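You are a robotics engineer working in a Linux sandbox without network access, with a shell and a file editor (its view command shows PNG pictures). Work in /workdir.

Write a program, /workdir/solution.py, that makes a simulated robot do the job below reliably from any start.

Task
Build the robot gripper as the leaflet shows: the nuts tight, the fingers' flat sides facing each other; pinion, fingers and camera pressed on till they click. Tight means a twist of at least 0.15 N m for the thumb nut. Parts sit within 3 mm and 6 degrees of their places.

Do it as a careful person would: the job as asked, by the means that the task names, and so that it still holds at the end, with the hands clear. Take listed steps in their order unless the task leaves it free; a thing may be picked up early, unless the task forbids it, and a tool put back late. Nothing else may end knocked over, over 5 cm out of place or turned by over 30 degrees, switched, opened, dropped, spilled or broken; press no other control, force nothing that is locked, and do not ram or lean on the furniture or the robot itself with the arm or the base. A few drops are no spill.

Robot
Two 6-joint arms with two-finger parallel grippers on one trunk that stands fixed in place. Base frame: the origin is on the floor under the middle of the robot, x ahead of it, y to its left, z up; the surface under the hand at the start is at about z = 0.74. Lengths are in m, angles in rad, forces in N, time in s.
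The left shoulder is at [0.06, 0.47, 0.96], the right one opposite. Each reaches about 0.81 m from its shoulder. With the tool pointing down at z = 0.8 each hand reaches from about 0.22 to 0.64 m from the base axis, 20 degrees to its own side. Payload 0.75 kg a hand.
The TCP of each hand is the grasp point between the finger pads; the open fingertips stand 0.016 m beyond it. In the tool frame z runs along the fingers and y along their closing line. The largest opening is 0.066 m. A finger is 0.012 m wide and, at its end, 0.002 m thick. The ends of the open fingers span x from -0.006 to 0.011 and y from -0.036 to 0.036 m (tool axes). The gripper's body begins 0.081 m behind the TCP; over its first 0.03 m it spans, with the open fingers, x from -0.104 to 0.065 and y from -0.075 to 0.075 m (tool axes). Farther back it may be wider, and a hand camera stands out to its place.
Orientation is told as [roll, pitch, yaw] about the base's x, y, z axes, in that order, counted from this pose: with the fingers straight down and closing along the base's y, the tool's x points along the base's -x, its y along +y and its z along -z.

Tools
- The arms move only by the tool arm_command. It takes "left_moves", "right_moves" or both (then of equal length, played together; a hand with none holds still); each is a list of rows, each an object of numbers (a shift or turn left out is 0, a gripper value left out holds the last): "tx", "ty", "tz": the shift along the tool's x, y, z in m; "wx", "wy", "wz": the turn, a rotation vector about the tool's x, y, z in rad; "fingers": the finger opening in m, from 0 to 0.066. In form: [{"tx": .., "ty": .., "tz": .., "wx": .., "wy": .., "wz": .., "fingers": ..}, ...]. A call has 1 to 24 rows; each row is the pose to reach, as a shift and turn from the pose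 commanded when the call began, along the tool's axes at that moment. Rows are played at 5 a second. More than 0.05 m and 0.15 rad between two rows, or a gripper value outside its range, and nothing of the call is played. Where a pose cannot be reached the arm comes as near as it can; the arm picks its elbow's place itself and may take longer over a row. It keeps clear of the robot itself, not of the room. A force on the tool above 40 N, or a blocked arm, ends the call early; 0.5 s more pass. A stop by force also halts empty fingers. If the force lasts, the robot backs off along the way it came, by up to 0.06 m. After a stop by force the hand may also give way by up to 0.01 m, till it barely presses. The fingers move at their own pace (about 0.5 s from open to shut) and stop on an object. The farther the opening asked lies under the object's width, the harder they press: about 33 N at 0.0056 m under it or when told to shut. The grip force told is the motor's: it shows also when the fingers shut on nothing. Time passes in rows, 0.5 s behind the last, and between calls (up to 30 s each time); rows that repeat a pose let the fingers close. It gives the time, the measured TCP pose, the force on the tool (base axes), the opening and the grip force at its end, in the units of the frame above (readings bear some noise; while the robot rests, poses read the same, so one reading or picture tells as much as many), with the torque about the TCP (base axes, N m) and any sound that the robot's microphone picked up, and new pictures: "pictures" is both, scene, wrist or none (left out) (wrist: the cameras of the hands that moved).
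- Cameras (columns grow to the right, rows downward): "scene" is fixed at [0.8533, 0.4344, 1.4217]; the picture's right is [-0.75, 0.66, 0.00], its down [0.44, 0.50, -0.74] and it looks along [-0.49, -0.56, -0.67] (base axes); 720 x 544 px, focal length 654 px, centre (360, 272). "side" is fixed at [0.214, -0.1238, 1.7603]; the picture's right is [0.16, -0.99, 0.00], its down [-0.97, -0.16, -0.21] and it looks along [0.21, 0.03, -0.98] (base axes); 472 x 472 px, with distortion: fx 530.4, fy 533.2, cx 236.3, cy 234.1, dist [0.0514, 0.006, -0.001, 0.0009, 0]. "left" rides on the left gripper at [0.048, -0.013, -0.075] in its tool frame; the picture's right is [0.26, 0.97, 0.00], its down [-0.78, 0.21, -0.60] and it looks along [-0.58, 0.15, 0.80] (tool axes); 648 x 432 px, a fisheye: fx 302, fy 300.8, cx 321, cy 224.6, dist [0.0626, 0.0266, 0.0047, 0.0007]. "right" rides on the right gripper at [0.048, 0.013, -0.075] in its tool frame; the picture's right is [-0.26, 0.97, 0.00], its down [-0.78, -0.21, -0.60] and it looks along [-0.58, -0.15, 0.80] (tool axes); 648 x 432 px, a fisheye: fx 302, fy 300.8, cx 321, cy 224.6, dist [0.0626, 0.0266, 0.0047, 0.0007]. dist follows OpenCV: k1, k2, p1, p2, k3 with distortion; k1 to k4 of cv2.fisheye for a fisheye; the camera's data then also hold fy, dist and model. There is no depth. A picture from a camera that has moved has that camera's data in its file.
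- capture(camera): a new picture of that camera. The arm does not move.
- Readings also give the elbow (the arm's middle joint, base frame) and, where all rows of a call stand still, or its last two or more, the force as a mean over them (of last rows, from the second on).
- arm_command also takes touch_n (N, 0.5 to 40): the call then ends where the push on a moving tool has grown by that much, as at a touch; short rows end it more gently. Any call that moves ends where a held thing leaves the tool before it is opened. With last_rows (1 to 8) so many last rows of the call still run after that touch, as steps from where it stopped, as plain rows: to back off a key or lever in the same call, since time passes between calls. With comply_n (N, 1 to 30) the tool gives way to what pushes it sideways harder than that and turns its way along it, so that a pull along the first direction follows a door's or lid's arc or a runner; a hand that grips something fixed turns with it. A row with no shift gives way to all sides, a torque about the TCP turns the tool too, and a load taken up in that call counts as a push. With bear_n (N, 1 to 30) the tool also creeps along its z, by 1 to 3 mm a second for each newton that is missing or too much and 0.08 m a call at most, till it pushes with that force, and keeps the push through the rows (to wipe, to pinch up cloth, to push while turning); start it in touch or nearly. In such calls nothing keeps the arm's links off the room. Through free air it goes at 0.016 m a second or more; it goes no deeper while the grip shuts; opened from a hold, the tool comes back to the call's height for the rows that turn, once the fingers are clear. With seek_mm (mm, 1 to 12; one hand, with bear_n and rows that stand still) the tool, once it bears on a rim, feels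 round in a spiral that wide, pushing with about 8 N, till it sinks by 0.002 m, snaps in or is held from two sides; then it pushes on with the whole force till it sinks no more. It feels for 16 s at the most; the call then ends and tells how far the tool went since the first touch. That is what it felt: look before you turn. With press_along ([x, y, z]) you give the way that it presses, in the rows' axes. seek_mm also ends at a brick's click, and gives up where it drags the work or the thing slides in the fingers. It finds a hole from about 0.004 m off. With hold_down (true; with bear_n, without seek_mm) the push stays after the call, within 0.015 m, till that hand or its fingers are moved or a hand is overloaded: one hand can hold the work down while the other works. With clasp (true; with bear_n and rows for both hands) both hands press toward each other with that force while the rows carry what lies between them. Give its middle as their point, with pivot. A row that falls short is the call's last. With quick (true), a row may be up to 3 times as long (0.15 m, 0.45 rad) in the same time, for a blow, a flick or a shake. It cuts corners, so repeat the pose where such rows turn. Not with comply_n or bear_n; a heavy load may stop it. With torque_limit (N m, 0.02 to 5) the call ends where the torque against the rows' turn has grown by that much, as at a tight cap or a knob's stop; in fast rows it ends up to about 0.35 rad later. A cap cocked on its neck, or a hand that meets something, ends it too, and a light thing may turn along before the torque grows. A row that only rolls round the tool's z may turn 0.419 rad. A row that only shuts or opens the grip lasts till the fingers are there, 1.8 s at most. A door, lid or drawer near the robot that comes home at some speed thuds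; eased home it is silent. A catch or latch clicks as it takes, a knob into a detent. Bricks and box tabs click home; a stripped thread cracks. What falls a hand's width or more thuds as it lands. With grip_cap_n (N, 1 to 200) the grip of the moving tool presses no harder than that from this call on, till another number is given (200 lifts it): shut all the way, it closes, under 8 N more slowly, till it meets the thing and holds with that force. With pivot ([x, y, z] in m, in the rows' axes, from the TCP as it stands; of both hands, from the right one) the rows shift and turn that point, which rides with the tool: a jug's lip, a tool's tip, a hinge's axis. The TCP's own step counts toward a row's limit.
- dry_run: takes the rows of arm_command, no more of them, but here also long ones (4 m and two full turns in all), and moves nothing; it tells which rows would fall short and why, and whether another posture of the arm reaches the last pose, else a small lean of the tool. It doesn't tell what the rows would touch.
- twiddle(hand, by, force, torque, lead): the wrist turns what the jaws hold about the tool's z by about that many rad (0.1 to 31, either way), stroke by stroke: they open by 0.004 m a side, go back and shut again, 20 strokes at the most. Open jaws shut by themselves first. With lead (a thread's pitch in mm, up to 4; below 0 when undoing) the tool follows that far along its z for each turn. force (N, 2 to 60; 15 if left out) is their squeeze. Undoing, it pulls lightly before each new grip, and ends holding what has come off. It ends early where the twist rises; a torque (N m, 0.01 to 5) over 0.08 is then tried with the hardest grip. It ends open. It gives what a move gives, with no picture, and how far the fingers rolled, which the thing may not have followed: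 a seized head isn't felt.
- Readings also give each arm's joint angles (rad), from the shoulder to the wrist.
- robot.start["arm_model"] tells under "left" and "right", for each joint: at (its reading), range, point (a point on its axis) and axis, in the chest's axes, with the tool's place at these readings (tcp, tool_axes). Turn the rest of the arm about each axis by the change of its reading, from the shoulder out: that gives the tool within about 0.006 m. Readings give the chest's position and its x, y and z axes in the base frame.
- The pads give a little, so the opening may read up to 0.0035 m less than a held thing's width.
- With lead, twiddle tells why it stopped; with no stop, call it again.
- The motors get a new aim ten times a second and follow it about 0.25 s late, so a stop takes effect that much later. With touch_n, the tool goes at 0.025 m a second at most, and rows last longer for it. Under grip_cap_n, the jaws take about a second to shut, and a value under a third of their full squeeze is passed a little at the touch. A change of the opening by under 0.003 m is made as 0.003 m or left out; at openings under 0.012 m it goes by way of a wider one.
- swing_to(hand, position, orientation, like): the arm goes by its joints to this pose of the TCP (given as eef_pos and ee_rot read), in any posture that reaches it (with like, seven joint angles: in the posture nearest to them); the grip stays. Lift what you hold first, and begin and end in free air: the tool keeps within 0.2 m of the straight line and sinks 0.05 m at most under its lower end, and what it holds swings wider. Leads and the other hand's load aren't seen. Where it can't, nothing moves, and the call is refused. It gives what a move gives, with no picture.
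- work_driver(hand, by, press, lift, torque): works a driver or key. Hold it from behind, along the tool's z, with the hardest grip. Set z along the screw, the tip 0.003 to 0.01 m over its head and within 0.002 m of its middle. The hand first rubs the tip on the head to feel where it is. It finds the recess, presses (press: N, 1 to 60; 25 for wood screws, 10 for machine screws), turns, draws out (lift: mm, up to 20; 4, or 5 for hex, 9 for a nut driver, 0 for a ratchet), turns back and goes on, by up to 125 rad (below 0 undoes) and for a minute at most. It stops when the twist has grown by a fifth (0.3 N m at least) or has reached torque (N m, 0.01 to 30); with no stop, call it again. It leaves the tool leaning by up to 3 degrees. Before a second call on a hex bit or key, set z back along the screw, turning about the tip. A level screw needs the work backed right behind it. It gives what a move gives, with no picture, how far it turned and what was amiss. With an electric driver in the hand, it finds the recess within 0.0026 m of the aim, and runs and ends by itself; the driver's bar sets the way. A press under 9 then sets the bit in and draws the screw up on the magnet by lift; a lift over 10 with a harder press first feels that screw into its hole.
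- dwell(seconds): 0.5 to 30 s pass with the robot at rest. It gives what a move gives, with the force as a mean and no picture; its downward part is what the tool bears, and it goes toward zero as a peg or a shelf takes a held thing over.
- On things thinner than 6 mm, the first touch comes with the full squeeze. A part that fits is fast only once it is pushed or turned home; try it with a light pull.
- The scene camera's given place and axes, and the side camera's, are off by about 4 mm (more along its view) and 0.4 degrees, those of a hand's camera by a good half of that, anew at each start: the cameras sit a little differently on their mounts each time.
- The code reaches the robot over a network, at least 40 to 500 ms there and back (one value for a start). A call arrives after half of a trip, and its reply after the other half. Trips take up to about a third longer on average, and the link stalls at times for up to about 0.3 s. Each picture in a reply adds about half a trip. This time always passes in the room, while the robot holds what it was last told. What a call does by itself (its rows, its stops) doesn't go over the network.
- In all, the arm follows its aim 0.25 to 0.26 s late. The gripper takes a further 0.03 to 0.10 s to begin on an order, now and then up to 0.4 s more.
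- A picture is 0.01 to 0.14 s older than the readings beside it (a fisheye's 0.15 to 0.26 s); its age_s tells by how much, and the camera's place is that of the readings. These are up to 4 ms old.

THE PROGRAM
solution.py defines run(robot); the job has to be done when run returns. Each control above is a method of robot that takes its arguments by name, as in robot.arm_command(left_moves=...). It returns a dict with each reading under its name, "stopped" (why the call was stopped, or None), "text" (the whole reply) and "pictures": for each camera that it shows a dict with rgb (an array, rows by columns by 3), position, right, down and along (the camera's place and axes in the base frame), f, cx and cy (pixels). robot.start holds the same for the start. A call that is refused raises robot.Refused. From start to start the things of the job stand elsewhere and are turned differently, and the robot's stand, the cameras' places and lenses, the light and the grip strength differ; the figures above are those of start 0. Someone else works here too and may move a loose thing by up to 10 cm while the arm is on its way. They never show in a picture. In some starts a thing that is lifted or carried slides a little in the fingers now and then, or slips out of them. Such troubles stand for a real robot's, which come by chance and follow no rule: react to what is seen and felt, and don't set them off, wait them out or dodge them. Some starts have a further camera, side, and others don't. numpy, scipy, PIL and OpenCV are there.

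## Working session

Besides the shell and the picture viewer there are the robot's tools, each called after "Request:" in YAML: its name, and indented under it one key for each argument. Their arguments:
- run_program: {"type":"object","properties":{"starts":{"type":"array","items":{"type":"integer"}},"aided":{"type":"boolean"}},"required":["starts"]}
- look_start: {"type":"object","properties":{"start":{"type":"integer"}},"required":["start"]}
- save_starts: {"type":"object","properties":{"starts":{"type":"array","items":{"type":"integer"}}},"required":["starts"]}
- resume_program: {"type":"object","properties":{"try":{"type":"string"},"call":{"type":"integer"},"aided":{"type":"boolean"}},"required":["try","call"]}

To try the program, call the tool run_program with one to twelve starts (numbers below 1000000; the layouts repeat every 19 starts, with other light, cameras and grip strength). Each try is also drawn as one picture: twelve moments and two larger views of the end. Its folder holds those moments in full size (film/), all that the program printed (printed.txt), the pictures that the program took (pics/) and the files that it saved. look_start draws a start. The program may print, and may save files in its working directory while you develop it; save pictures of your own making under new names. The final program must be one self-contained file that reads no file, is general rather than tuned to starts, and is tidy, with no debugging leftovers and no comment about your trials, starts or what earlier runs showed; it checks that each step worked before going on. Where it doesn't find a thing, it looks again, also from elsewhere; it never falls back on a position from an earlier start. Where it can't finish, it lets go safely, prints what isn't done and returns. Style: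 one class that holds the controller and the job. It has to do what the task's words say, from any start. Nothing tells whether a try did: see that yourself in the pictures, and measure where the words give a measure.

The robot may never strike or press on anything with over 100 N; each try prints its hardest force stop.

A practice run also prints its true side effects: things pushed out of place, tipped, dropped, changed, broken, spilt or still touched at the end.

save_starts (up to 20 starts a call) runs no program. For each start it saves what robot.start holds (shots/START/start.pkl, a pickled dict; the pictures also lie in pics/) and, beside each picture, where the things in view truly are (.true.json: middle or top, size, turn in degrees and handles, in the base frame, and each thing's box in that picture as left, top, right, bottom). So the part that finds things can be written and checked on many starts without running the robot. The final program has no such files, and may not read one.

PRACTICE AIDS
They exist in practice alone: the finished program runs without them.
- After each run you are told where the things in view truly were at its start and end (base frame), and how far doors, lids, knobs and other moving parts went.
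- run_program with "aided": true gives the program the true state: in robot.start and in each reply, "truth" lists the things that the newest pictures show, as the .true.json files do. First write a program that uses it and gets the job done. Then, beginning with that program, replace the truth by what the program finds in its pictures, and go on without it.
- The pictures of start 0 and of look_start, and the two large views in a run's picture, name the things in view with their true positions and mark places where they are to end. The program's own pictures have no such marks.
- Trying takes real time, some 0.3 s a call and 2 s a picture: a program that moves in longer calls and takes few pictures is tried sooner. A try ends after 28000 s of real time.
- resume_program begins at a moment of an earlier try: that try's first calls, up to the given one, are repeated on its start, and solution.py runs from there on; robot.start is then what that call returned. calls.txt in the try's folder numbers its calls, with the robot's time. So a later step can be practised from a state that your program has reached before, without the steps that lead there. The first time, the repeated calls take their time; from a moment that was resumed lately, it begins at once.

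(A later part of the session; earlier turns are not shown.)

View /workdir/tmp/a.png

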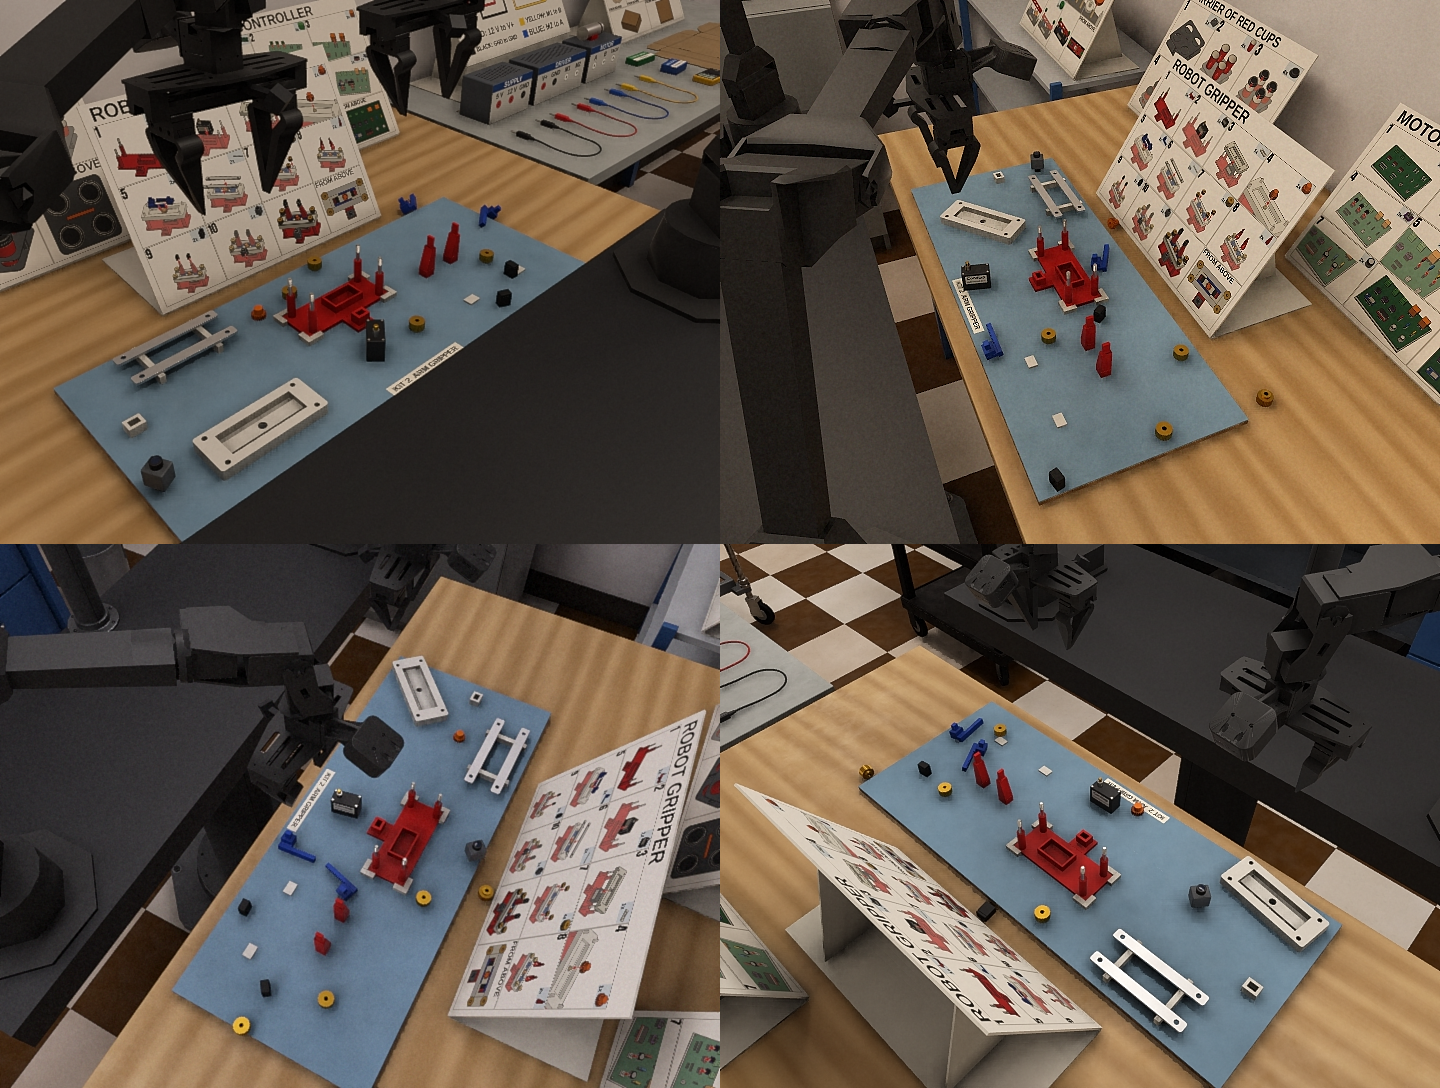

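```bash
cd /workdir; wc -l src/*.py dev/*.py; cat dev/exp.py; cat dev/ed.py; cat dev/f.sh
```

```text
   238 src/a_geo.py
   238 src/b_vision.py
   120 src/c_arm.py
   252 src/d_kit.py
   382 src/e_core.py
   262 src/f_find.py
   129 src/g_plan.py
   159 src/h_hand.py
   280 src/i_fit.py
   135 src/j_nut.py
    77 src/k_job.py
    40 dev/ba0.py
    41 dev/build.py
    21 dev/cal.py
    17 dev/cal2.py
    26 dev/cal3.py
    21 dev/cal4.py
    26 dev/col1.py
    27 dev/col2.py
    11 dev/crops.py
    48 dev/dbg.py
    55 dev/dims.py
     9 dev/ed.py
   104 dev/exp.py
    18 dev/f1.py
    20 dev/f2.py
    29 dev/f3.py
    21 dev/f4.py
    26 dev/fg0.py
    25 dev/fg1.py
    55 dev/fg2.py
    16 dev/fg3.py
    10 dev/fx.py
   288 dev/geo.py
    24 dev/id1.py
    16 dev/lf.py
   150 dev/lib.py
    37 dev/parts.py
    15 dev/plot.py
    15 dev/sheet.py
    11 dev/st_land.py
    14 dev/st_nut.py
    29 dev/t_close.py
    28 dev/t_dim.py
    19 dev/t_fail.py
    12 dev/t_hold.py
    19 dev/t_mount.py
    15 dev/t_p2.py
    13 dev/t_pad.py
    28 dev/t_pad2.py
    48 dev/t_plan.py
    16 dev/t_sag.py
    10 dev/t_show.py
    20 dev/t_stock.py
    13 dev/t_z.py
    20 dev/top.py
  3798 total
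import sys; sys.path.insert(0,'/workdir/dev')
from dbg import *
import dbg,traceback,resource
cv2.setNumThreads(1)
Top=[v for v in vars(dbg._top).values() if isinstance(v,type) and issubclass(v,Core)]; Top=max(Top,key=lambda c:len(c.__mro__))
class Proxy:
    def __init__(s,r,n=0): s.r,s.n,s.start,s.Refused=r,n,r.start,r.Refused
    def __getattr__(s,k):
        f=getattr(s.r,k)
        def g(*a,**kw):
            s.n+=1
            try: r=f(*a,**kw)
            except s.Refused as e: open('calls.log','a').write('%d %s REFUSED %s\n'%(s.n,k,e)); raise
            if 'text' in r:
                t=[l for l in r['text'].split('\n') if l and not l.startswith(('left_','right_','chest','time_s','right joints allow','left joints allow'))]
                open('calls.log','a').write('%d %.1f %s %s\n'%(s.n,r.get('time_s',0),k,t or ''))
            return r
        return g
def r1(x,k=1e3): return (np.asarray(x)*k).round(1)
class Dev(Top):
    pic=0; hp=0
    def hand_view(s,arm,picture=None):
        v=Top.hand_view(s,arm,picture); v.rgb=np.asarray(s.reply['pictures'][arm.name]['rgb']); return v
    def shot(s,tag,view,groups,camera=None,**k):
        s.pic+=1
        try: cv2.imwrite('%03d_%s.jpg'%(s.pic,tag),overlay(view,groups,camera,**k)[...,::-1],[1,88])
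        except Exception as e: s.say('no shot',e)
        return '#%d'%s.pic
    def say(s,*a):
        t=' '.join(str(x) for x in ('[%d %.0f]'%(s.robot.n,s.reply['time_s']),*a)); open('log.txt','a').write(t+'\n')
    def heard(s):
        return sorted(set(l[:70] for l in s.reply['text'].split('\n') if l and not l.startswith(('left_','right_','chest','time','stops so far','right joints allow','left joints allow','Pictures','pictures')))) or ''
    def rel(s,p): return (move(inverse(s.base)@p.pose,p.kind.shape.middle)*1e3).round()
    def asm(s,b): return [(sh,b@N) for sh,N in s.assembly()]
    def lg(s,arm): return ((s.lag(arm)-leads(arm,arm.q)[0])*1e3).round().astype(int)
    def note(s,tag,*a):
        if tag=='inspect': v,p,r=a; s.say(tag,p.kind.name,'%.2f rival %.2f tilt %.0f'%(p.score,r,np.degrees(np.arccos(np.clip(p.pose[2,2],-1,1)))),s.rel(p),s.shot(tag,v,[[(p.kind.shape,p.pose)]]))
        elif tag=='anchor': s.say(tag,a[0].name,a[0].anchored,s.lg(a[0]))
        elif tag=='base': s.say(tag,'%.2f %d'%(a[1].support,a[1].count))
        elif tag=='geometry': s.geo='rms %.2f'%np.sqrt(np.mean(a[1]**2))
        elif tag=='survey': s.say(tag,len(a[0]))
        elif tag=='ready': s.say(tag,s.geo,pr(s.base).round(1),len(s.parts),[(p.kind.name,round(p.score,2)) for p in s.parts if p.score<0.75]); s.save('ready')
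        elif tag=='open end': s.say(tag,'%.2f'%a[1],a[2])
        elif tag=='move': p,P=a; s.say('MOVE',p.kind.name,P.arm.name,'final' if P.final else 'down',[round(np.degrees(np.arccos(min(1,-(M@P.grip)[2,2])))) for M in (p.pose,P.place)],'elbow',[round(backward(P.arm.shoulder,M@P.grip)[2],2) for M in (p.pose,P.place)],'w %.0f'%(P.width*1e3),r1(move(P.grip,PADS)))
        elif tag=='hover': v,f,p=a; s.say(tag,'%.2f'%f.score,pr(inverse(p.pose)@f.pose).round(1),s.shot(tag,v,[[(f.kind.shape,f.pose)]]))
        elif tag=='down': s.say(tag,pr(inverse(a[1])@a[0].tool).round(1))
        elif tag=='shut': s.say(tag,a[0].name,pr(inverse(a[1])@a[0].tool).round(1),'open %.1f of %.1f'%(a[0].opening*1e3,a[2].width*1e3),s.reply[a[0].name+'_grip_force'])
        elif tag=='hold': v,arm,f=a; c=contrast(v,arm.mount,arm.load.kind.shape,f.pose,arm.load.kind.colour); s.say(' ',tag,'sup %.2f n %d in %.2f'%(f.support,f.count,c.inside),pr(inverse(arm.load.hold)@f.pose).round(1),s.shot(tag,v,[[(arm.load.kind.shape,f.pose)]],arm.mount))
        elif tag=='assembly':
            v,f,g=a; L=v.arm.load; s.last_asm=f.support
            s.say(' ',tag,'sup %.2f n %d'%(f.support,f.count),pr(inverse(s.base)@f.pose).round(1),s.shot(tag,v,[s.asm(f.pose)]+([[(L.kind.shape,v.tool@L.hold)]] if L else [])))
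        elif tag=='slider': v,b,k,f,B,y,cn,sm=a; s.say(' ',tag,k,'y %.0f fill %.0f/%d sup %.2f n %d'%(y*1e3,sm,cn,f.support,f.count),r1(move(f.pose,PEG*(1,k,1))-PEG*(1,k,1)),r1(turn_vector(f.pose[:3,:3]),57.3),s.shot(tag,v,[[(sh,b@f.pose@N) for sh,N in B]]))
        elif tag=='try': job,e,arm,aside=a; s.say('TRY',job.step.name,job.landings,r1(e[:2]),'aim',r1(aside),'z %.1f'%((e[2]-job.step.depth)*1e3),r1(e[3:],57.3),'enc %.1f'%(arm.tool[2,3]*1e3),'Fz',arm.force[2],'bias',r1(job.bias[:3]),s.heard())
        elif tag=='sink': s.say('SINK','left %.1f'%(a[2]*1e3),'F',a[1].force,s.lg(a[1]),s.heard())
        elif tag=='press': s.say('PRESS',a[2],'dz %.1f'%(a[3]*1e3),'F',a[1].force,s.heard())
        elif tag=='home': job,e,arm=a; s.say('HOME',r1(e[:3]),r1(e[3:],57.3),'F',arm.force,'snap' in s.sounds)
        elif tag=='nudge': s.say('NUDGE',a[0].name,r1(a[1]),'ahead',r1(a[2]),'open',r1(a[0].opening),s.heard())
        elif tag=='started': s.say('STARTED',r1(a[1][:3]),a[2],s.heard())
        elif tag=='turned': s.say(' ',tag,(a[1] or '')[:60],'twist %.2f'%a[2],s.lg(a[0]),a[0].force,s.reply[a[0].name+'_wrist_torque'])
        elif tag=='creep': s.say(' ',tag,a[1],'twist %.2f'%a[2],'q5 %.3f'%a[0].q[5],s.lg(a[0]),s.reply[a[0].name+'_wrist_torque'],'%.1f'%(a[0].opening*1e3),s.heard())
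        elif tag=='stroke': st,arm,d,n,tight=a; s.say('STROKE',arm.name,'tilt %.0f'%np.degrees(np.arccos(min(1,-arm.tool[2,2]))),d,'of',n-1,'turns %.2f'%(st.turned/6.283),tight,'%.1f'%(arm.opening*1e3))
        elif tag=='placed':
            v,p,f,b,fill=a; s.say('PLACED',p.kind.name,'sup %.2f n %d fill %.2f'%(f.support,f.count,fill),r1(move(f.pose,p.kind.shape.middle)-move(p.place,p.kind.shape.middle)),r1(turn_vector(f.pose[:3,:3]@p.goal[:3,:3].T),57.3),s.shot(tag,v,[[(p.kind.shape,b@f.pose)]]))
        elif tag=='fetched': s.save('held%d'%s.no(a[0]))
        elif tag=='trouble':
            s.say('TROUBLE',a[0] if isinstance(a[0],Trouble) else 'EXC '+traceback.format_exc()); s.troubles=getattr(s,'troubles',0)+1
            if s.troubles>s.most_troubles: raise SystemExit
        elif tag=='done': s.say('DONE',s.no(a[0]),a[0].name,'cpu %.0f'%time.process_time(),'mem',resource.getrusage(0).ru_maxrss//1024); s.save('done%d'%s.no(a[0])); s.after(s.no(a[0]))
        elif tag=='log': s.say(*a)
    most_troubles=8; last=99
    def after(s,i):
        if i>=s.last: raise SystemExit
    def no(s,st): return [x is st for x in s.steps].index(True)
    def save(s,name):
        r,rep=s.robot,s.reply; s.robot=None; s.reply={k:v for k,v in rep.items() if k!='pictures'}
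        G={k:v.grips for k,v in s.kit.items()}
        for k in s.kit.values(): k.grips=None
        pickle.dump((r.n,s.__dict__),open('ck_%s.pkl'%name,'wb')); s.robot,s.reply=r,rep; s.say('ck',name,r.n)
        for k,v in s.kit.items(): v.grips=G[k]
def restore(robot,path,cls=Dev):
    n,d=pickle.load(open(path,'rb')); c=cls.__new__(cls); c.__dict__.update(d); c.robot=Proxy(robot,n)
    for k,v in make_kit().items(): c.kit[k].__dict__.update(v.__dict__)
    for a,b in zip(c.steps,steps_of_leaflet()): a.depth=b.depth; a.number=b.number; a.__dict__.setdefault('doubts',0); a.__dict__.setdefault('turned',0)
    c.base_shape,c.base_red=base_shape(); c.fixtures=fixture_shapes(); c.trouble=None
    c.troubles=0
    for p in c.parts: p.__dict__.setdefault('handy',False)
    if 'time_s' in robot.start: c.take_readings(robot.start)
    return c
def load_ck(path):
    n,d=pickle.load(open(path,'rb')); c=Dev.__new__(Dev); c.__dict__.update(d); return c
def guarded(c,f):
    try: f()
    except SystemExit: pass
    except Exception: c.say('CRASH',traceback.format_exc()); print('CRASH',traceback.format_exc()[-300:])
    print('done',sum(s.done for s in c.steps),'troubles',getattr(c,'troubles',0),'calls',c.robot.n,'time %.0f'%c.reply['time_s'])

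def go_on(c):
    def f():
        for arm in c.arms:
            if arm.load and arm.load.job:
                try: c.finish_part(arm,arm.load.job)
                except Trouble as e: c.note('trouble',e); c.persist(c.recover)
        c.finish(c.build())
    guarded(c,f)
def sub(f,a,b,n=1):
    s=open('/workdir/src/'+f).read(); assert s.count(a)>=1,(f,a); open('/workdir/src/'+f,'w').write(s.replace(a,b) if n==0 else s.replace(a,b,n))
def method(f,name,new,indent='    '):
    import re
    s=open('/workdir/src/'+f).read(); a=s.index('\n'+indent+'def %s('%name)+1
    m=re.search(r'\n+(?=%s(def |# ---)|[A-Za-z#])'%indent,s[a+5:]); b=a+5+m.start() if m else len(s.rstrip('\n'))
    new=new.strip('\n')
    if not new: b+=len(m.group(0)) if m else 0
    open('/workdir/src/'+f,'w').write(s[:a]+new+s[b:])
f () 
{ 
    awk -v a=$2 -v b=$3 '{n=substr($1,2)+0; if(n>=a&&n<=b)print}' runs/$1/log.txt
}
```

```bash
cd /workdir; cat src/a_geo.py src/b_vision.py
```

```text
import itertools
from types import SimpleNamespace as Rec
import cv2
import numpy as np
from scipy.optimize import least_squares
from scipy.spatial import ConvexHull
from scipy.spatial.transform import Rotation

MM = 0.001
UP = np.array([0.0, 0.0, 1.0])


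# ---------------------------------------------------------------- rigid motions

def unit(v):
    v = np.asarray(v, float)
    return v / (np.linalg.norm(v, axis=-1, keepdims=True) + 1e-12)


def turn(w):
    """Rotation matrix of a rotation vector."""
    return cv2.Rodrigues(np.array(w, float))[0]


def turn_vector(R):
    return Rotation.from_matrix(R).as_rotvec()


def angle_of(R):
    return float(np.arccos(np.clip((np.trace(R[:3, :3]) - 1) / 2, -1, 1)))


def rot_x(a):
    return turn([a, 0, 0])


def rot_y(a):
    return turn([0, a, 0])


def rot_z(a):
    return turn([0, 0, a])


def pose(R=None, p=None):
    M = np.eye(4)
    if R is not None:
        M[:3, :3] = R
    if p is not None:
        M[:3, 3] = p
    return M


def shift(p):
    return pose(None, p)


def inverse(M):
    return np.linalg.inv(M)


def move(M, points):
    return np.asarray(points) @ M[:3, :3].T + M[:3, 3]


def twist(x):
    """Pose of a six-vector: shift, then rotation vector."""
    return pose(turn(x[3:6]), x[:3])


def twist_of(M):
    return np.r_[M[:3, 3], turn_vector(M[:3, :3])]


# ---------------------------------------------------------------- cameras

def lens_of(picture):
    return Rec(f=np.array([picture['f'], picture.get('fy', picture['f'])]),
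               c=np.array([picture['cx'], picture['cy']]),
               k=np.array(picture.get('dist', np.zeros(5)), float),
               fisheye=picture.get('model') == 'fisheye')


def place_of(picture):
    u, _, vt = np.linalg.svd(np.array([picture['right'], picture['down'], picture['along']], float).T)
    return pose(u @ vt, picture['position'])


def project(lens, points):
    """Pixels of points given in the camera's axes."""
    x, y, z, k = points[..., 0], points[..., 1], points[..., 2], lens.k
    if lens.fisheye:
        r = np.hypot(x, y) + 1e-12
        t = np.arctan2(r, z)
        s = t * t
        g = t * (1 + s * (k[0] + s * (k[1] + s * (k[2] + s * k[3])))) / r
        return np.stack([x * g, y * g], -1) * lens.f + lens.c
    z = np.maximum(z, 1e-3)
    x, y = x / z, y / z
    s = x * x + y * y
    g = 1 + s * (k[0] + s * (k[1] + s * k[4]))
    return np.stack([x * g + 2 * k[2] * x * y + k[3] * (s + 2 * x * x),
                     y * g + k[2] * (s + 2 * y * y) + 2 * k[3] * x * y], -1) * lens.f + lens.c


def rays(lens, pixels):
    """Unit rays, in the camera's axes, through pixels."""
    q, k = (np.asarray(pixels, float) - lens.c) / lens.f, lens.k
    if lens.fisheye:
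        d = np.linalg.norm(q, axis=-1) + 1e-12
        t = d.copy()
        for _ in range(6):
            s = t * t
            t = t - ((t * (1 + s * (k[0] + s * (k[1] + s * (k[2] + s * k[3])))) - d)
                     / (1 + s * (3 * k[0] + s * (5 * k[1] + s * (7 * k[2] + s * 9 * k[3])))))
        return np.concatenate([q * (np.sin(t) / d)[..., None], np.cos(t)[..., None]], -1)
    v = np.concatenate([q, np.ones(q.shape[:-1] + (1,))], -1)
    for _ in range(6):
        v[..., :2] += q - (project(lens, v) - lens.c) / lens.f
    return unit(v)


def pixel_jacobian(lens, points):
    """Pixels, and their derivatives by the points (n, 2, 3)."""
    px = project(lens, points)
    return px, np.stack([(project(lens, points + 1e-6 * e) - px) * 1e6 for e in np.eye(3)], -1)


def sample(image, px):
    """Bilinear samples of an image at an (n, m, 2) array of pixels."""
    return cv2.remap(image, px.astype(np.float32), None, cv2.INTER_LINEAR, borderMode=cv2.BORDER_REPLICATE)


# ---------------------------------------------------------------- shapes (given in mm, kept in m)

def outline(x0, x1, y0, y1, z, r=0.0):
    """A rectangle at height z, with corners rounded by r."""
    corners = [(x1 - r, y1 - r), (x0 + r, y1 - r), (x0 + r, y0 + r), (x1 - r, y0 + r)]
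    arc = np.linspace(0, np.pi / 2, 5) if r else [0.0]
    return np.array([(x + r * np.cos(a + i * np.pi / 2), y + r * np.sin(a + i * np.pi / 2), z)
                     for i, (x, y) in enumerate(corners) for a in arc])


def circle(x, y, z, r, n=24):
    a = np.arange(n) * 2 * np.pi / n
    r = r * 2 / (1 + np.cos(np.pi / n))
    return np.stack([x + r * np.cos(a), y + r * np.sin(a), np.full(n, float(z))], -1)


def block(x0, x1, y0, y1, z0, z1, r=0.0):
    return outline(x0, x1, y0, y1, z0, r), outline(x0, x1, y0, y1, z1, r)


def rod(x, y, r, z0, z1, r1=None):
    return circle(x, y, z0, r), circle(x, y, z1, r if r1 is None else r1)


def frame(outer, inner, z0, z1):
    """Four walls between two rectangles (x0, x1, y0, y1)."""
    (a, b, c, d), (e, f, g, h) = outer, inner
    return [block(a, e, c, d, z0, z1), block(f, b, c, d, z0, z1),
            block(a, b, c, g, z0, z1), block(a, b, h, d, z0, z1)]


def depth_in(shape, points):
    """How far points lie inside a shape; outside, minus a lower bound of their distance."""
    h = points @ shape.normals.T - shape.offsets
    return -np.maximum.reduceat(h, shape.starts, axis=-1).min(-1)


def make_shape(solids, rings=(), step=1.0, colours=()):
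    """A body of convex solids (bottom and top polygon each), with points along all its edges.

    rings are rims of holes: (polygon, sign of the z normal of the face they lie in).
    colours: the body's main colour, then others that it shows or may be taken for."""
    vertices, normals, offsets, starts, edges = [], [], [], [], []
    for low, high in solids:
        n, first = len(low), len(vertices)
        vertices += [*low, *high]
        side = unit(np.cross(np.roll(low, -1, 0) - low + np.roll(high, -1, 0) - high,
                             high - low + np.roll(high - low, -1, 0)))
        starts.append(len(normals))
        normals += [*side, -UP, UP]
        offsets += [*(side * low).sum(1), -low[0, 2], high[0, 2]]
        for i in range(n):
            j = (i + 1) % n
            edges += [(first + i, first + j, side[i], -UP, 0), (first + n + i, first + n + j, side[i], UP, 0),
                      (first + i, first + n + i, side[i], side[i - 1], int(side[i] @ side[i - 1] > 0.9))]
    for ring, sign in rings:
        n, first = len(ring), len(vertices)
        vertices += [*ring]
        edges += [(first + i, first + (i + 1) % n, sign * UP, sign * UP, 2) for i in range(n)]
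    V = np.array(vertices) * MM
    shape = Rec(corners=np.vstack([np.vstack(s) for s in solids]) * MM, normals=np.array(normals),
                offsets=np.array(offsets) * MM, starts=np.array(starts), colours=colours)
    ends = np.cumsum([0] + [2 * len(low) for low, _ in solids])
    shape.slices = [slice(i, j) for i, j in zip(ends, ends[1:])]
    low, high = shape.corners.min(0), shape.corners.max(0)
    shape.low, shape.high = low, high
    shape.middle, shape.radius = (low + high) / 2, np.linalg.norm(high - low) / 2
    a, b, n1, n2, kind = (np.array(column) for column in zip(*edges))
    count = np.maximum(1, np.round(np.linalg.norm(V[b] - V[a], axis=1) / (step * MM))).astype(int)
    edge = np.repeat(np.arange(len(a)), count)
    along = np.concatenate([(np.arange(c) + 0.5) / c for c in count])[:, None]
    a, b, n1, n2, kind = a[edge], b[edge], n1[edge], n2[edge], kind[edge]
    P = V[a] * (1 - along) + V[b] * along
    inside = sum(depth_in(shape, P + 0.05 * MM * (i * n1 + j * n2)) > 0 for i in (-1, 1) for j in (-1, 1))
    keep = (kind == 2) | np.where(kind == 1, depth_in(shape, P + 0.05 * MM * (n1 + n2)) < 0, inside % 2 == 1)
    keep[np.setdiff1d(np.flatnonzero(keep), np.flatnonzero(keep)[
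        np.unique(np.round(P[keep] / (0.3 * step * MM)), axis=0, return_index=True)[1]])] = False
    shape.points, shape.tangents = P[keep], unit(V[b] - V[a])[keep]
    shape.n1, shape.n2, shape.kind, shape.edge = n1[keep], n2[keep], kind[keep], edge[keep]
    shape.convex = (inside == 1)[keep] | (shape.kind == 1)
    return shape


def entry(shape, eye, ways, skin=0.0):
    """In multiples of some ways, how far from an eye they meet a shape (all in its axes); infinite where they miss."""
    out = np.full(len(ways), np.inf, np.float32)
    near = np.linalg.norm(np.cross(unit(ways), shape.middle - eye), axis=1) < shape.radius + abs(skin)
    if near.any():
        slope = (ways[near] @ shape.normals.T).astype(np.float32)
        slope[np.abs(slope) < 1e-9] = 1e-9
        t = (shape.offsets - skin - shape.normals @ eye).astype(np.float32) / slope
        enter = np.maximum.reduceat(np.where(slope < 0, t, np.float32(0)), shape.starts, axis=1)
        leave = np.minimum.reduceat(np.where(slope > 0, t, np.float32(np.inf)), shape.starts, axis=1)
        out[near] = np.where(enter < leave, enter, np.inf).min(1)
    return out


def entries(things, eye, ways):
    """The same for each of some (shape, pose)."""
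    return np.array([entry(shape, (eye - M[:3, 3]) @ M[:3, :3], ways @ M[:3, :3]) for shape, M in things])


def blocked(shape, eye, points, skin=0.15 * MM):
    """Which points the shape hides from the eye (all in the shape's axes)."""
    return entry(shape, eye, points - eye, skin) < 1
from a_geo import *


# ---------------------------------------------------------------- pictures

MAT_COLOUR = np.array([150, 180, 205], np.float32)


def make_view(picture):
    """A picture with its lens and place; covers are (shape, pose in the camera's axes, margin) of what hides it."""
    image = cv2.GaussianBlur(np.asarray(picture['rgb']).astype(np.float32), (0, 0), 0.7)
    return Rec(image=image, lens=lens_of(picture), camera=place_of(picture), gain=np.ones(3, np.float32),
               covers=[], arm=None)


def in_picture(view, points):
    """Pixels of points given in the camera's axes, and which of them lie in the picture."""
    px = project(view.lens, points)
    h, w = view.image.shape[:2]
    inside = (points[..., 2] > 0.01) & (px > 3).all(-1) & (px < (w - 4, h - 4)).all(-1)
    if view.lens.fisheye:
        inside &= np.linalg.norm(px - view.lens.c, axis=-1) < 0.54 * w
    return px, inside


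def likeness(rgb, colour):
    """From -1 to 1: how well balanced pixels match one of the kit's colours."""
    logs = np.log(rgb + 8)
    u, v, light = logs[..., 0] - logs[..., 1], logs[..., 2] - logs[..., 1], rgb.max(-1)
    tests = {
        'red': lambda: [(u - 0.55) / 0.25, (v + 0.55) / 0.2],
        'blue': lambda: [(v - 0.4) / 0.12],
        'yellow': lambda: [(-v - 0.9 * u - 0.32) / 0.1, (0.36 - 0.15 * v - u) / 0.08],
        'orange': lambda: [(u - 0.34 + 0.15 * v) / 0.08, (-v - 0.35) / 0.15],
        'black': lambda: [(np.maximum(58, 118 - 190 * np.abs(u - v)) - light) / 15, (0.4 - np.abs(u)) / 0.1],
        'grey': lambda: [(np.clip(300 - 1300 * np.abs(u - v + 0.04), 58, 165) - light) / 15, (0.3 - np.abs(u)) / 0.1],
        'white': lambda: [(light - 90) / 20, (u - v + 0.14) / 0.07, (0.28 - u + v) / 0.07],
        'mat': lambda: [(light - 100) / 20, (v - u - 0.17) / 0.06, (0.55 - v + u) / 0.1],
    }
    return np.clip(np.minimum.reduce(tests[colour]()), -1, 1).astype(np.float32)


def seen_edges(view, shape, M, covers):
    """Indices of the edge points that a view shows of a shape at M; poses are in the camera's axes."""
    eye = inverse(M)[:3, 3]
    d = unit(eye - shape.points)
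    f1, f2 = (d * shape.n1).sum(1), (d * shape.n2).sum(1)
    facing = np.where(shape.kind == 1, f1 * f2 < 0, np.maximum(f1, f2) > 0.03)
    i = np.flatnonzero(facing | ~shape.convex & (shape.kind == 0))
    i = i[in_picture(view, move(M, shape.points[i]))[1]]
    for other, N, margin in covers:
        back = inverse(N)
        i = i[~blocked(other, back[:3, 3], move(back @ M, shape.points[i]), -margin)]
    return i[~blocked(shape, eye, shape.points[i])]


def contour_sides(shape, eye, i):
    """For edge points on a shape's contour the direction out of it, for the others zero."""
    across = unit(np.cross(shape.tangents[i], shape.points[i] - eye))
    hit = [blocked(shape, eye, eye + 3 * (shape.points[i] + s * 0.5 * MM * across - eye), 0) for s in (-1, 1)]
    return across * (hit[0].astype(float) - hit[1])[:, None]


def edge_lines(view, points, tangents):
    """Pixels of edge points (camera's axes), the edges' normals there, and the pixels gained along them per metre."""
    px, J = pixel_jacobian(view.lens, points)
    t = unit(np.einsum('nij,nj->ni', J, tangents))
    normal = np.stack([-t[:, 1], t[:, 0]], -1)
    return px, normal, np.einsum('ni,nij->nj', normal, J)


def edge_offsets(view, px, normal, edge, sigma):
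    """For each point the offset of the picture's likeliest edge along its normal, and that edge's strength."""
    reach = np.ceil(2.5 * sigma)
    s = np.arange(-reach - 1, reach + 1.01, 0.5)
    colours = sample(view.image, px[:, None] + normal[:, None] * s[None, :, None]) * view.gain
    level = colours.mean(-1)[:, 2:-2]
    colours = (colours / 128) ** 1.4 * 91
    slope = colours[:, 2:] - colours[:, :-2]
    total, count = slope.copy(), np.ones(len(px))
    for k in (1, 2):
        same = edge[k:] == edge[:-k]
        total[k:][same] += slope[:-k][same]
        total[:-k][same] += slope[k:][same]
        count[k:] += same
        count[:-k] += same
    g = np.sqrt((total ** 2).sum(-1)) / count[:, None]
    left, mid, right, s = g[:, :-2], g[:, 1:-1], g[:, 2:], s[2:-2]
    strength = mid ** 2 / (mid ** 2 + 0.4 * (level + 10) * (level / 128 + 0.01) ** 0.8)
    merit = np.where((mid >= left) & (mid > right), strength * np.exp(-0.5 * (s / sigma) ** 2), 0)
    rows, best = np.arange(len(px)), merit.argmax(1)
    a, b, c = left[rows, best], mid[rows, best], right[rows, best]
    offset = s[best] + 0.25 * np.clip((c - a) / np.maximum(2 * b - a - c, 1e-6), -1, 1)
    return offset, np.where(merit[rows, best] > 0, strength[rows, best], 0)


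def colour_offsets(view, px, outward, colour, sigma):
    """For each contour point the offset outward at which the colour ends, and how sharply it does."""
    reach = int(np.ceil(2 * sigma))
    s = np.arange(-reach - 3, reach + 3.01)
    like = likeness(sample(view.image, px[:, None] + outward[:, None] * s[None, :, None]) * view.gain, colour)
    step = (like[:, :-5] + like[:, 1:-4] + like[:, 2:-3] - like[:, 3:-2] - like[:, 4:-1] - like[:, 5:]) / 6
    s = s[2:-3] + 0.5
    best = (step * np.exp(-0.25 * (s / sigma) ** 2)).argmax(1)
    return s[best], np.clip(step[np.arange(len(px)), best], 0, 1)


def nudged(M, x, about):
    """A pose shifted by x[:3] and turned by x[3:] about a point."""
    R = turn(x[3:])
    return pose(R, about + x[:3] - R @ about) @ M


def fit(bodies, M, sights, spread, sigmas, colour=None, others=()):
    """Refine the pose M of a rigid group of (shape, pose) on the edges in some (view, camera pose).

    spread: how far M may be off, in shift and turn. sigmas: search widths in pixels, round by round;
    with a colour, those over 2 go by that colour's contour. others: (shape, pose) that may stand in front."""
    start, middle = M, move(bodies[0][1], bodies[0][0].middle)
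    prior = np.diag(1 / np.asarray(spread, float) ** 2)
    seen, known, support, count = [], np.zeros((6, 6)), 0.0, 0
    for round_, sigma in enumerate(sigmas):
        if round_ % 3 == 0:
            seen = [piece for view, camera in sights for piece in seen_pieces(bodies, M, view, camera, others, colour)]
        about = move(M, middle)
        known, pull, support, count = np.zeros((6, 6)), np.zeros(6), 0.0, 0
        for view, camera, points, tangents, edge, outward in seen:
            to_camera = inverse(camera) @ M
            px, normal, gain = edge_lines(view, move(to_camera, points), tangents @ to_camera[:3, :3].T)
            if colour and sigma > 2:
                side = np.sign((gain * (outward @ to_camera[:3, :3].T)).sum(1))
                offset, weight = colour_offsets(view, px, normal * side[:, None], colour, sigma)
                offset, weight = offset * side, weight * side ** 2
            else:
                offset, weight = edge_offsets(view, px, normal, edge, sigma)
            support += (weight * np.exp(-0.5 * (offset / 0.7) ** 2)).sum()
            count += len(px)
            weight = weight / (1 + (offset / (0.6 * sigma)) ** 2) / max(2, sigma) ** 2 * 2
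            gain = gain @ camera[:3, :3].T
            J = np.hstack([gain, np.cross(move(M, points) - about, gain)])
            known += J.T @ (J * weight[:, None])
            pull += J.T @ (weight * offset)
        gone = np.r_[about - move(start, middle), turn_vector(M[:3, :3] @ start[:3, :3].T)]
        M = nudged(M, np.linalg.solve(known + prior, pull - prior @ gone), about)
    return Rec(pose=M, known=known, support=support / (count + 10), count=count)


def seen_pieces(bodies, M, view, camera, others, colour):
    """The edge points that a view shows of each body of a group, in the group's axes."""
    back = inverse(camera)
    placed = [(shape, back @ M @ N, 0.3 * MM) for shape, N in bodies]
    front = view.covers + [(shape, back @ N, MM) for shape, N in others]
    for k, (shape, N) in enumerate(bodies):
        i = seen_edges(view, shape, placed[k][1], front + placed[:k] + placed[k + 1:])
        if len(i):
            outward = contour_sides(shape, inverse(placed[k][1])[:3, 3], i) @ N[:3, :3].T if colour else None
            yield view, camera, move(N, shape.points[i]), shape.tangents[i] @ N[:3, :3].T, shape.edge[i], outward


def paint(canvas, shape, M, focal, value=1, grow=0):
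    """Draw the silhouette of a shape at M into the middle of a pinhole picture."""
    points = move(M, shape.corners)
    px = points[:, :2] / np.maximum(points[:, 2:], 0.004) * focal + (len(canvas) - 1) / 2
    px = np.clip(px * 16, -3e5, 3e5).astype(np.int32)
    for solid in shape.slices:
        if points[solid, 2].max() > 0.004:
            hull = cv2.convexHull(px[solid])
            cv2.fillConvexPoly(canvas, hull, value, cv2.LINE_8, 4)
            if grow:
                cv2.polylines(canvas, [hull], True, value, 2 * grow, cv2.LINE_8, 4)
    return canvas


def make_patch(view, camera, point, half, size, others=()):
    """A square pinhole picture round a point, half metres to each side, with a mask of what is not hidden."""
    target = move(inverse(camera), point)
    along = unit(target)
    right = unit(np.cross([0, 1, 0], along))
    axes = pose(np.stack([right, np.cross(along, right), along], 1))
    focal = (size - 1) / 2 * np.linalg.norm(target) / half
    steps = (np.arange(size) - (size - 1) / 2) / focal
    grid = np.stack([*np.meshgrid(steps, steps), np.ones((size, size))], -1)
    px, inside = in_picture(view, grid @ axes[:3, :3].T)
    hidden = np.zeros((size, size), np.uint8)
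    for shape, N, _ in view.covers:
        paint(hidden, shape, inverse(axes) @ N, focal, grow=1)
    for shape, N in others:
        paint(hidden, shape, inverse(camera @ axes) @ N, focal)
    return Rec(rgb=sample(view.image, px) * view.gain, free=inside & (hidden == 0), focal=focal, camera=camera @ axes,
               ways=grid.reshape(-1, 3) @ (camera @ axes)[:3, :3].T)


def colour_fills(patch, groups, others):
    """For groups of the same shapes at different poses: how many pixels of a patch would show each group
    against a ground of another colour, and by how many more of these have its colours than not."""
    eye, colours = patch.camera[:3, 3], [shape.colours[0] for shape, _ in groups[0]]
    ground = entries(others, eye, patch.ways)
    nearest, distance = ground.argmin(0), ground.min(0)
    telling = np.array([patch.free.ravel() & (np.array([colour not in shape.colours for shape, _ in others])[nearest]
                                              | np.isinf(distance)) for colour in colours])
    likes, counts, sums = np.array([likeness(patch.rgb, colour).ravel() for colour in colours]), [], []
    for group in groups:
        own = entries(group, eye, patch.ways)
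        shown = (own == own.min(0)) & (own < distance) & telling
        counts.append(shown.sum())
        sums.append(likes[shown].sum())
    return np.array(counts), np.array(sums)


def stencil(shape, M, focal, size):
    """A shape's silhouette and a narrow band round it."""
    inner = paint(np.zeros((size, size), np.uint8), shape, M, focal)
    inner = cv2.erode(inner, np.ones((2, 2), np.uint8), anchor=(0, 0)) | cv2.erode(inner, np.ones((2, 2), np.uint8))
    return inner.astype(np.float32), (cv2.dilate(inner, np.ones((7, 7), np.uint8)) - inner).astype(np.float32)


def match_outlines(patch, colour, shape, poses, size):
    """Slide the silhouette of each pose over a patch; gives (contrast, pose turned to its best place)."""
    like = likeness(patch.rgb, colour) * patch.free
    eye, back, found = patch.camera[:3, 3], inverse(patch.camera), []
    for M in poses:
        inner, band = stencil(shape, back @ M, patch.focal, size)
        weights = inner / (inner.sum() + 1) - band / (band.sum() + 1)
        _, best, _, place = cv2.minMaxLoc(cv2.matchTemplate(like, weights, cv2.TM_CCORR))
        off = (np.array(place) - (len(like) - size) / 2) / patch.focal
        middle = move(M, shape.middle)
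        ray = patch.camera[:3, :3] @ np.r_[off, 1]
        found.append((best / 2, M, eye + unit(ray) * np.linalg.norm(middle - eye) - middle))
    return sorted(found, key=lambda item: -item[0])


def contrast(view, camera, shape, M, colour, others=()):
    """From -1 to 1, how well a shape at M fills a blot of its colour; and how much of it is in sight."""
    patch = make_patch(view, camera, move(M, shape.middle), 1.25 * shape.radius, 96, others)
    inner, band = stencil(shape, inverse(patch.camera) @ M, patch.focal, 96)
    like, inner_seen, band_seen = likeness(patch.rgb, colour), inner * patch.free, band * patch.free
    return Rec(inside=(like * inner_seen).sum() / (inner_seen.sum() + 5), seen=inner_seen.sum() / (inner.sum() + 1),
               outside=(like * band_seen).sum() / (band_seen.sum() + 5))
```

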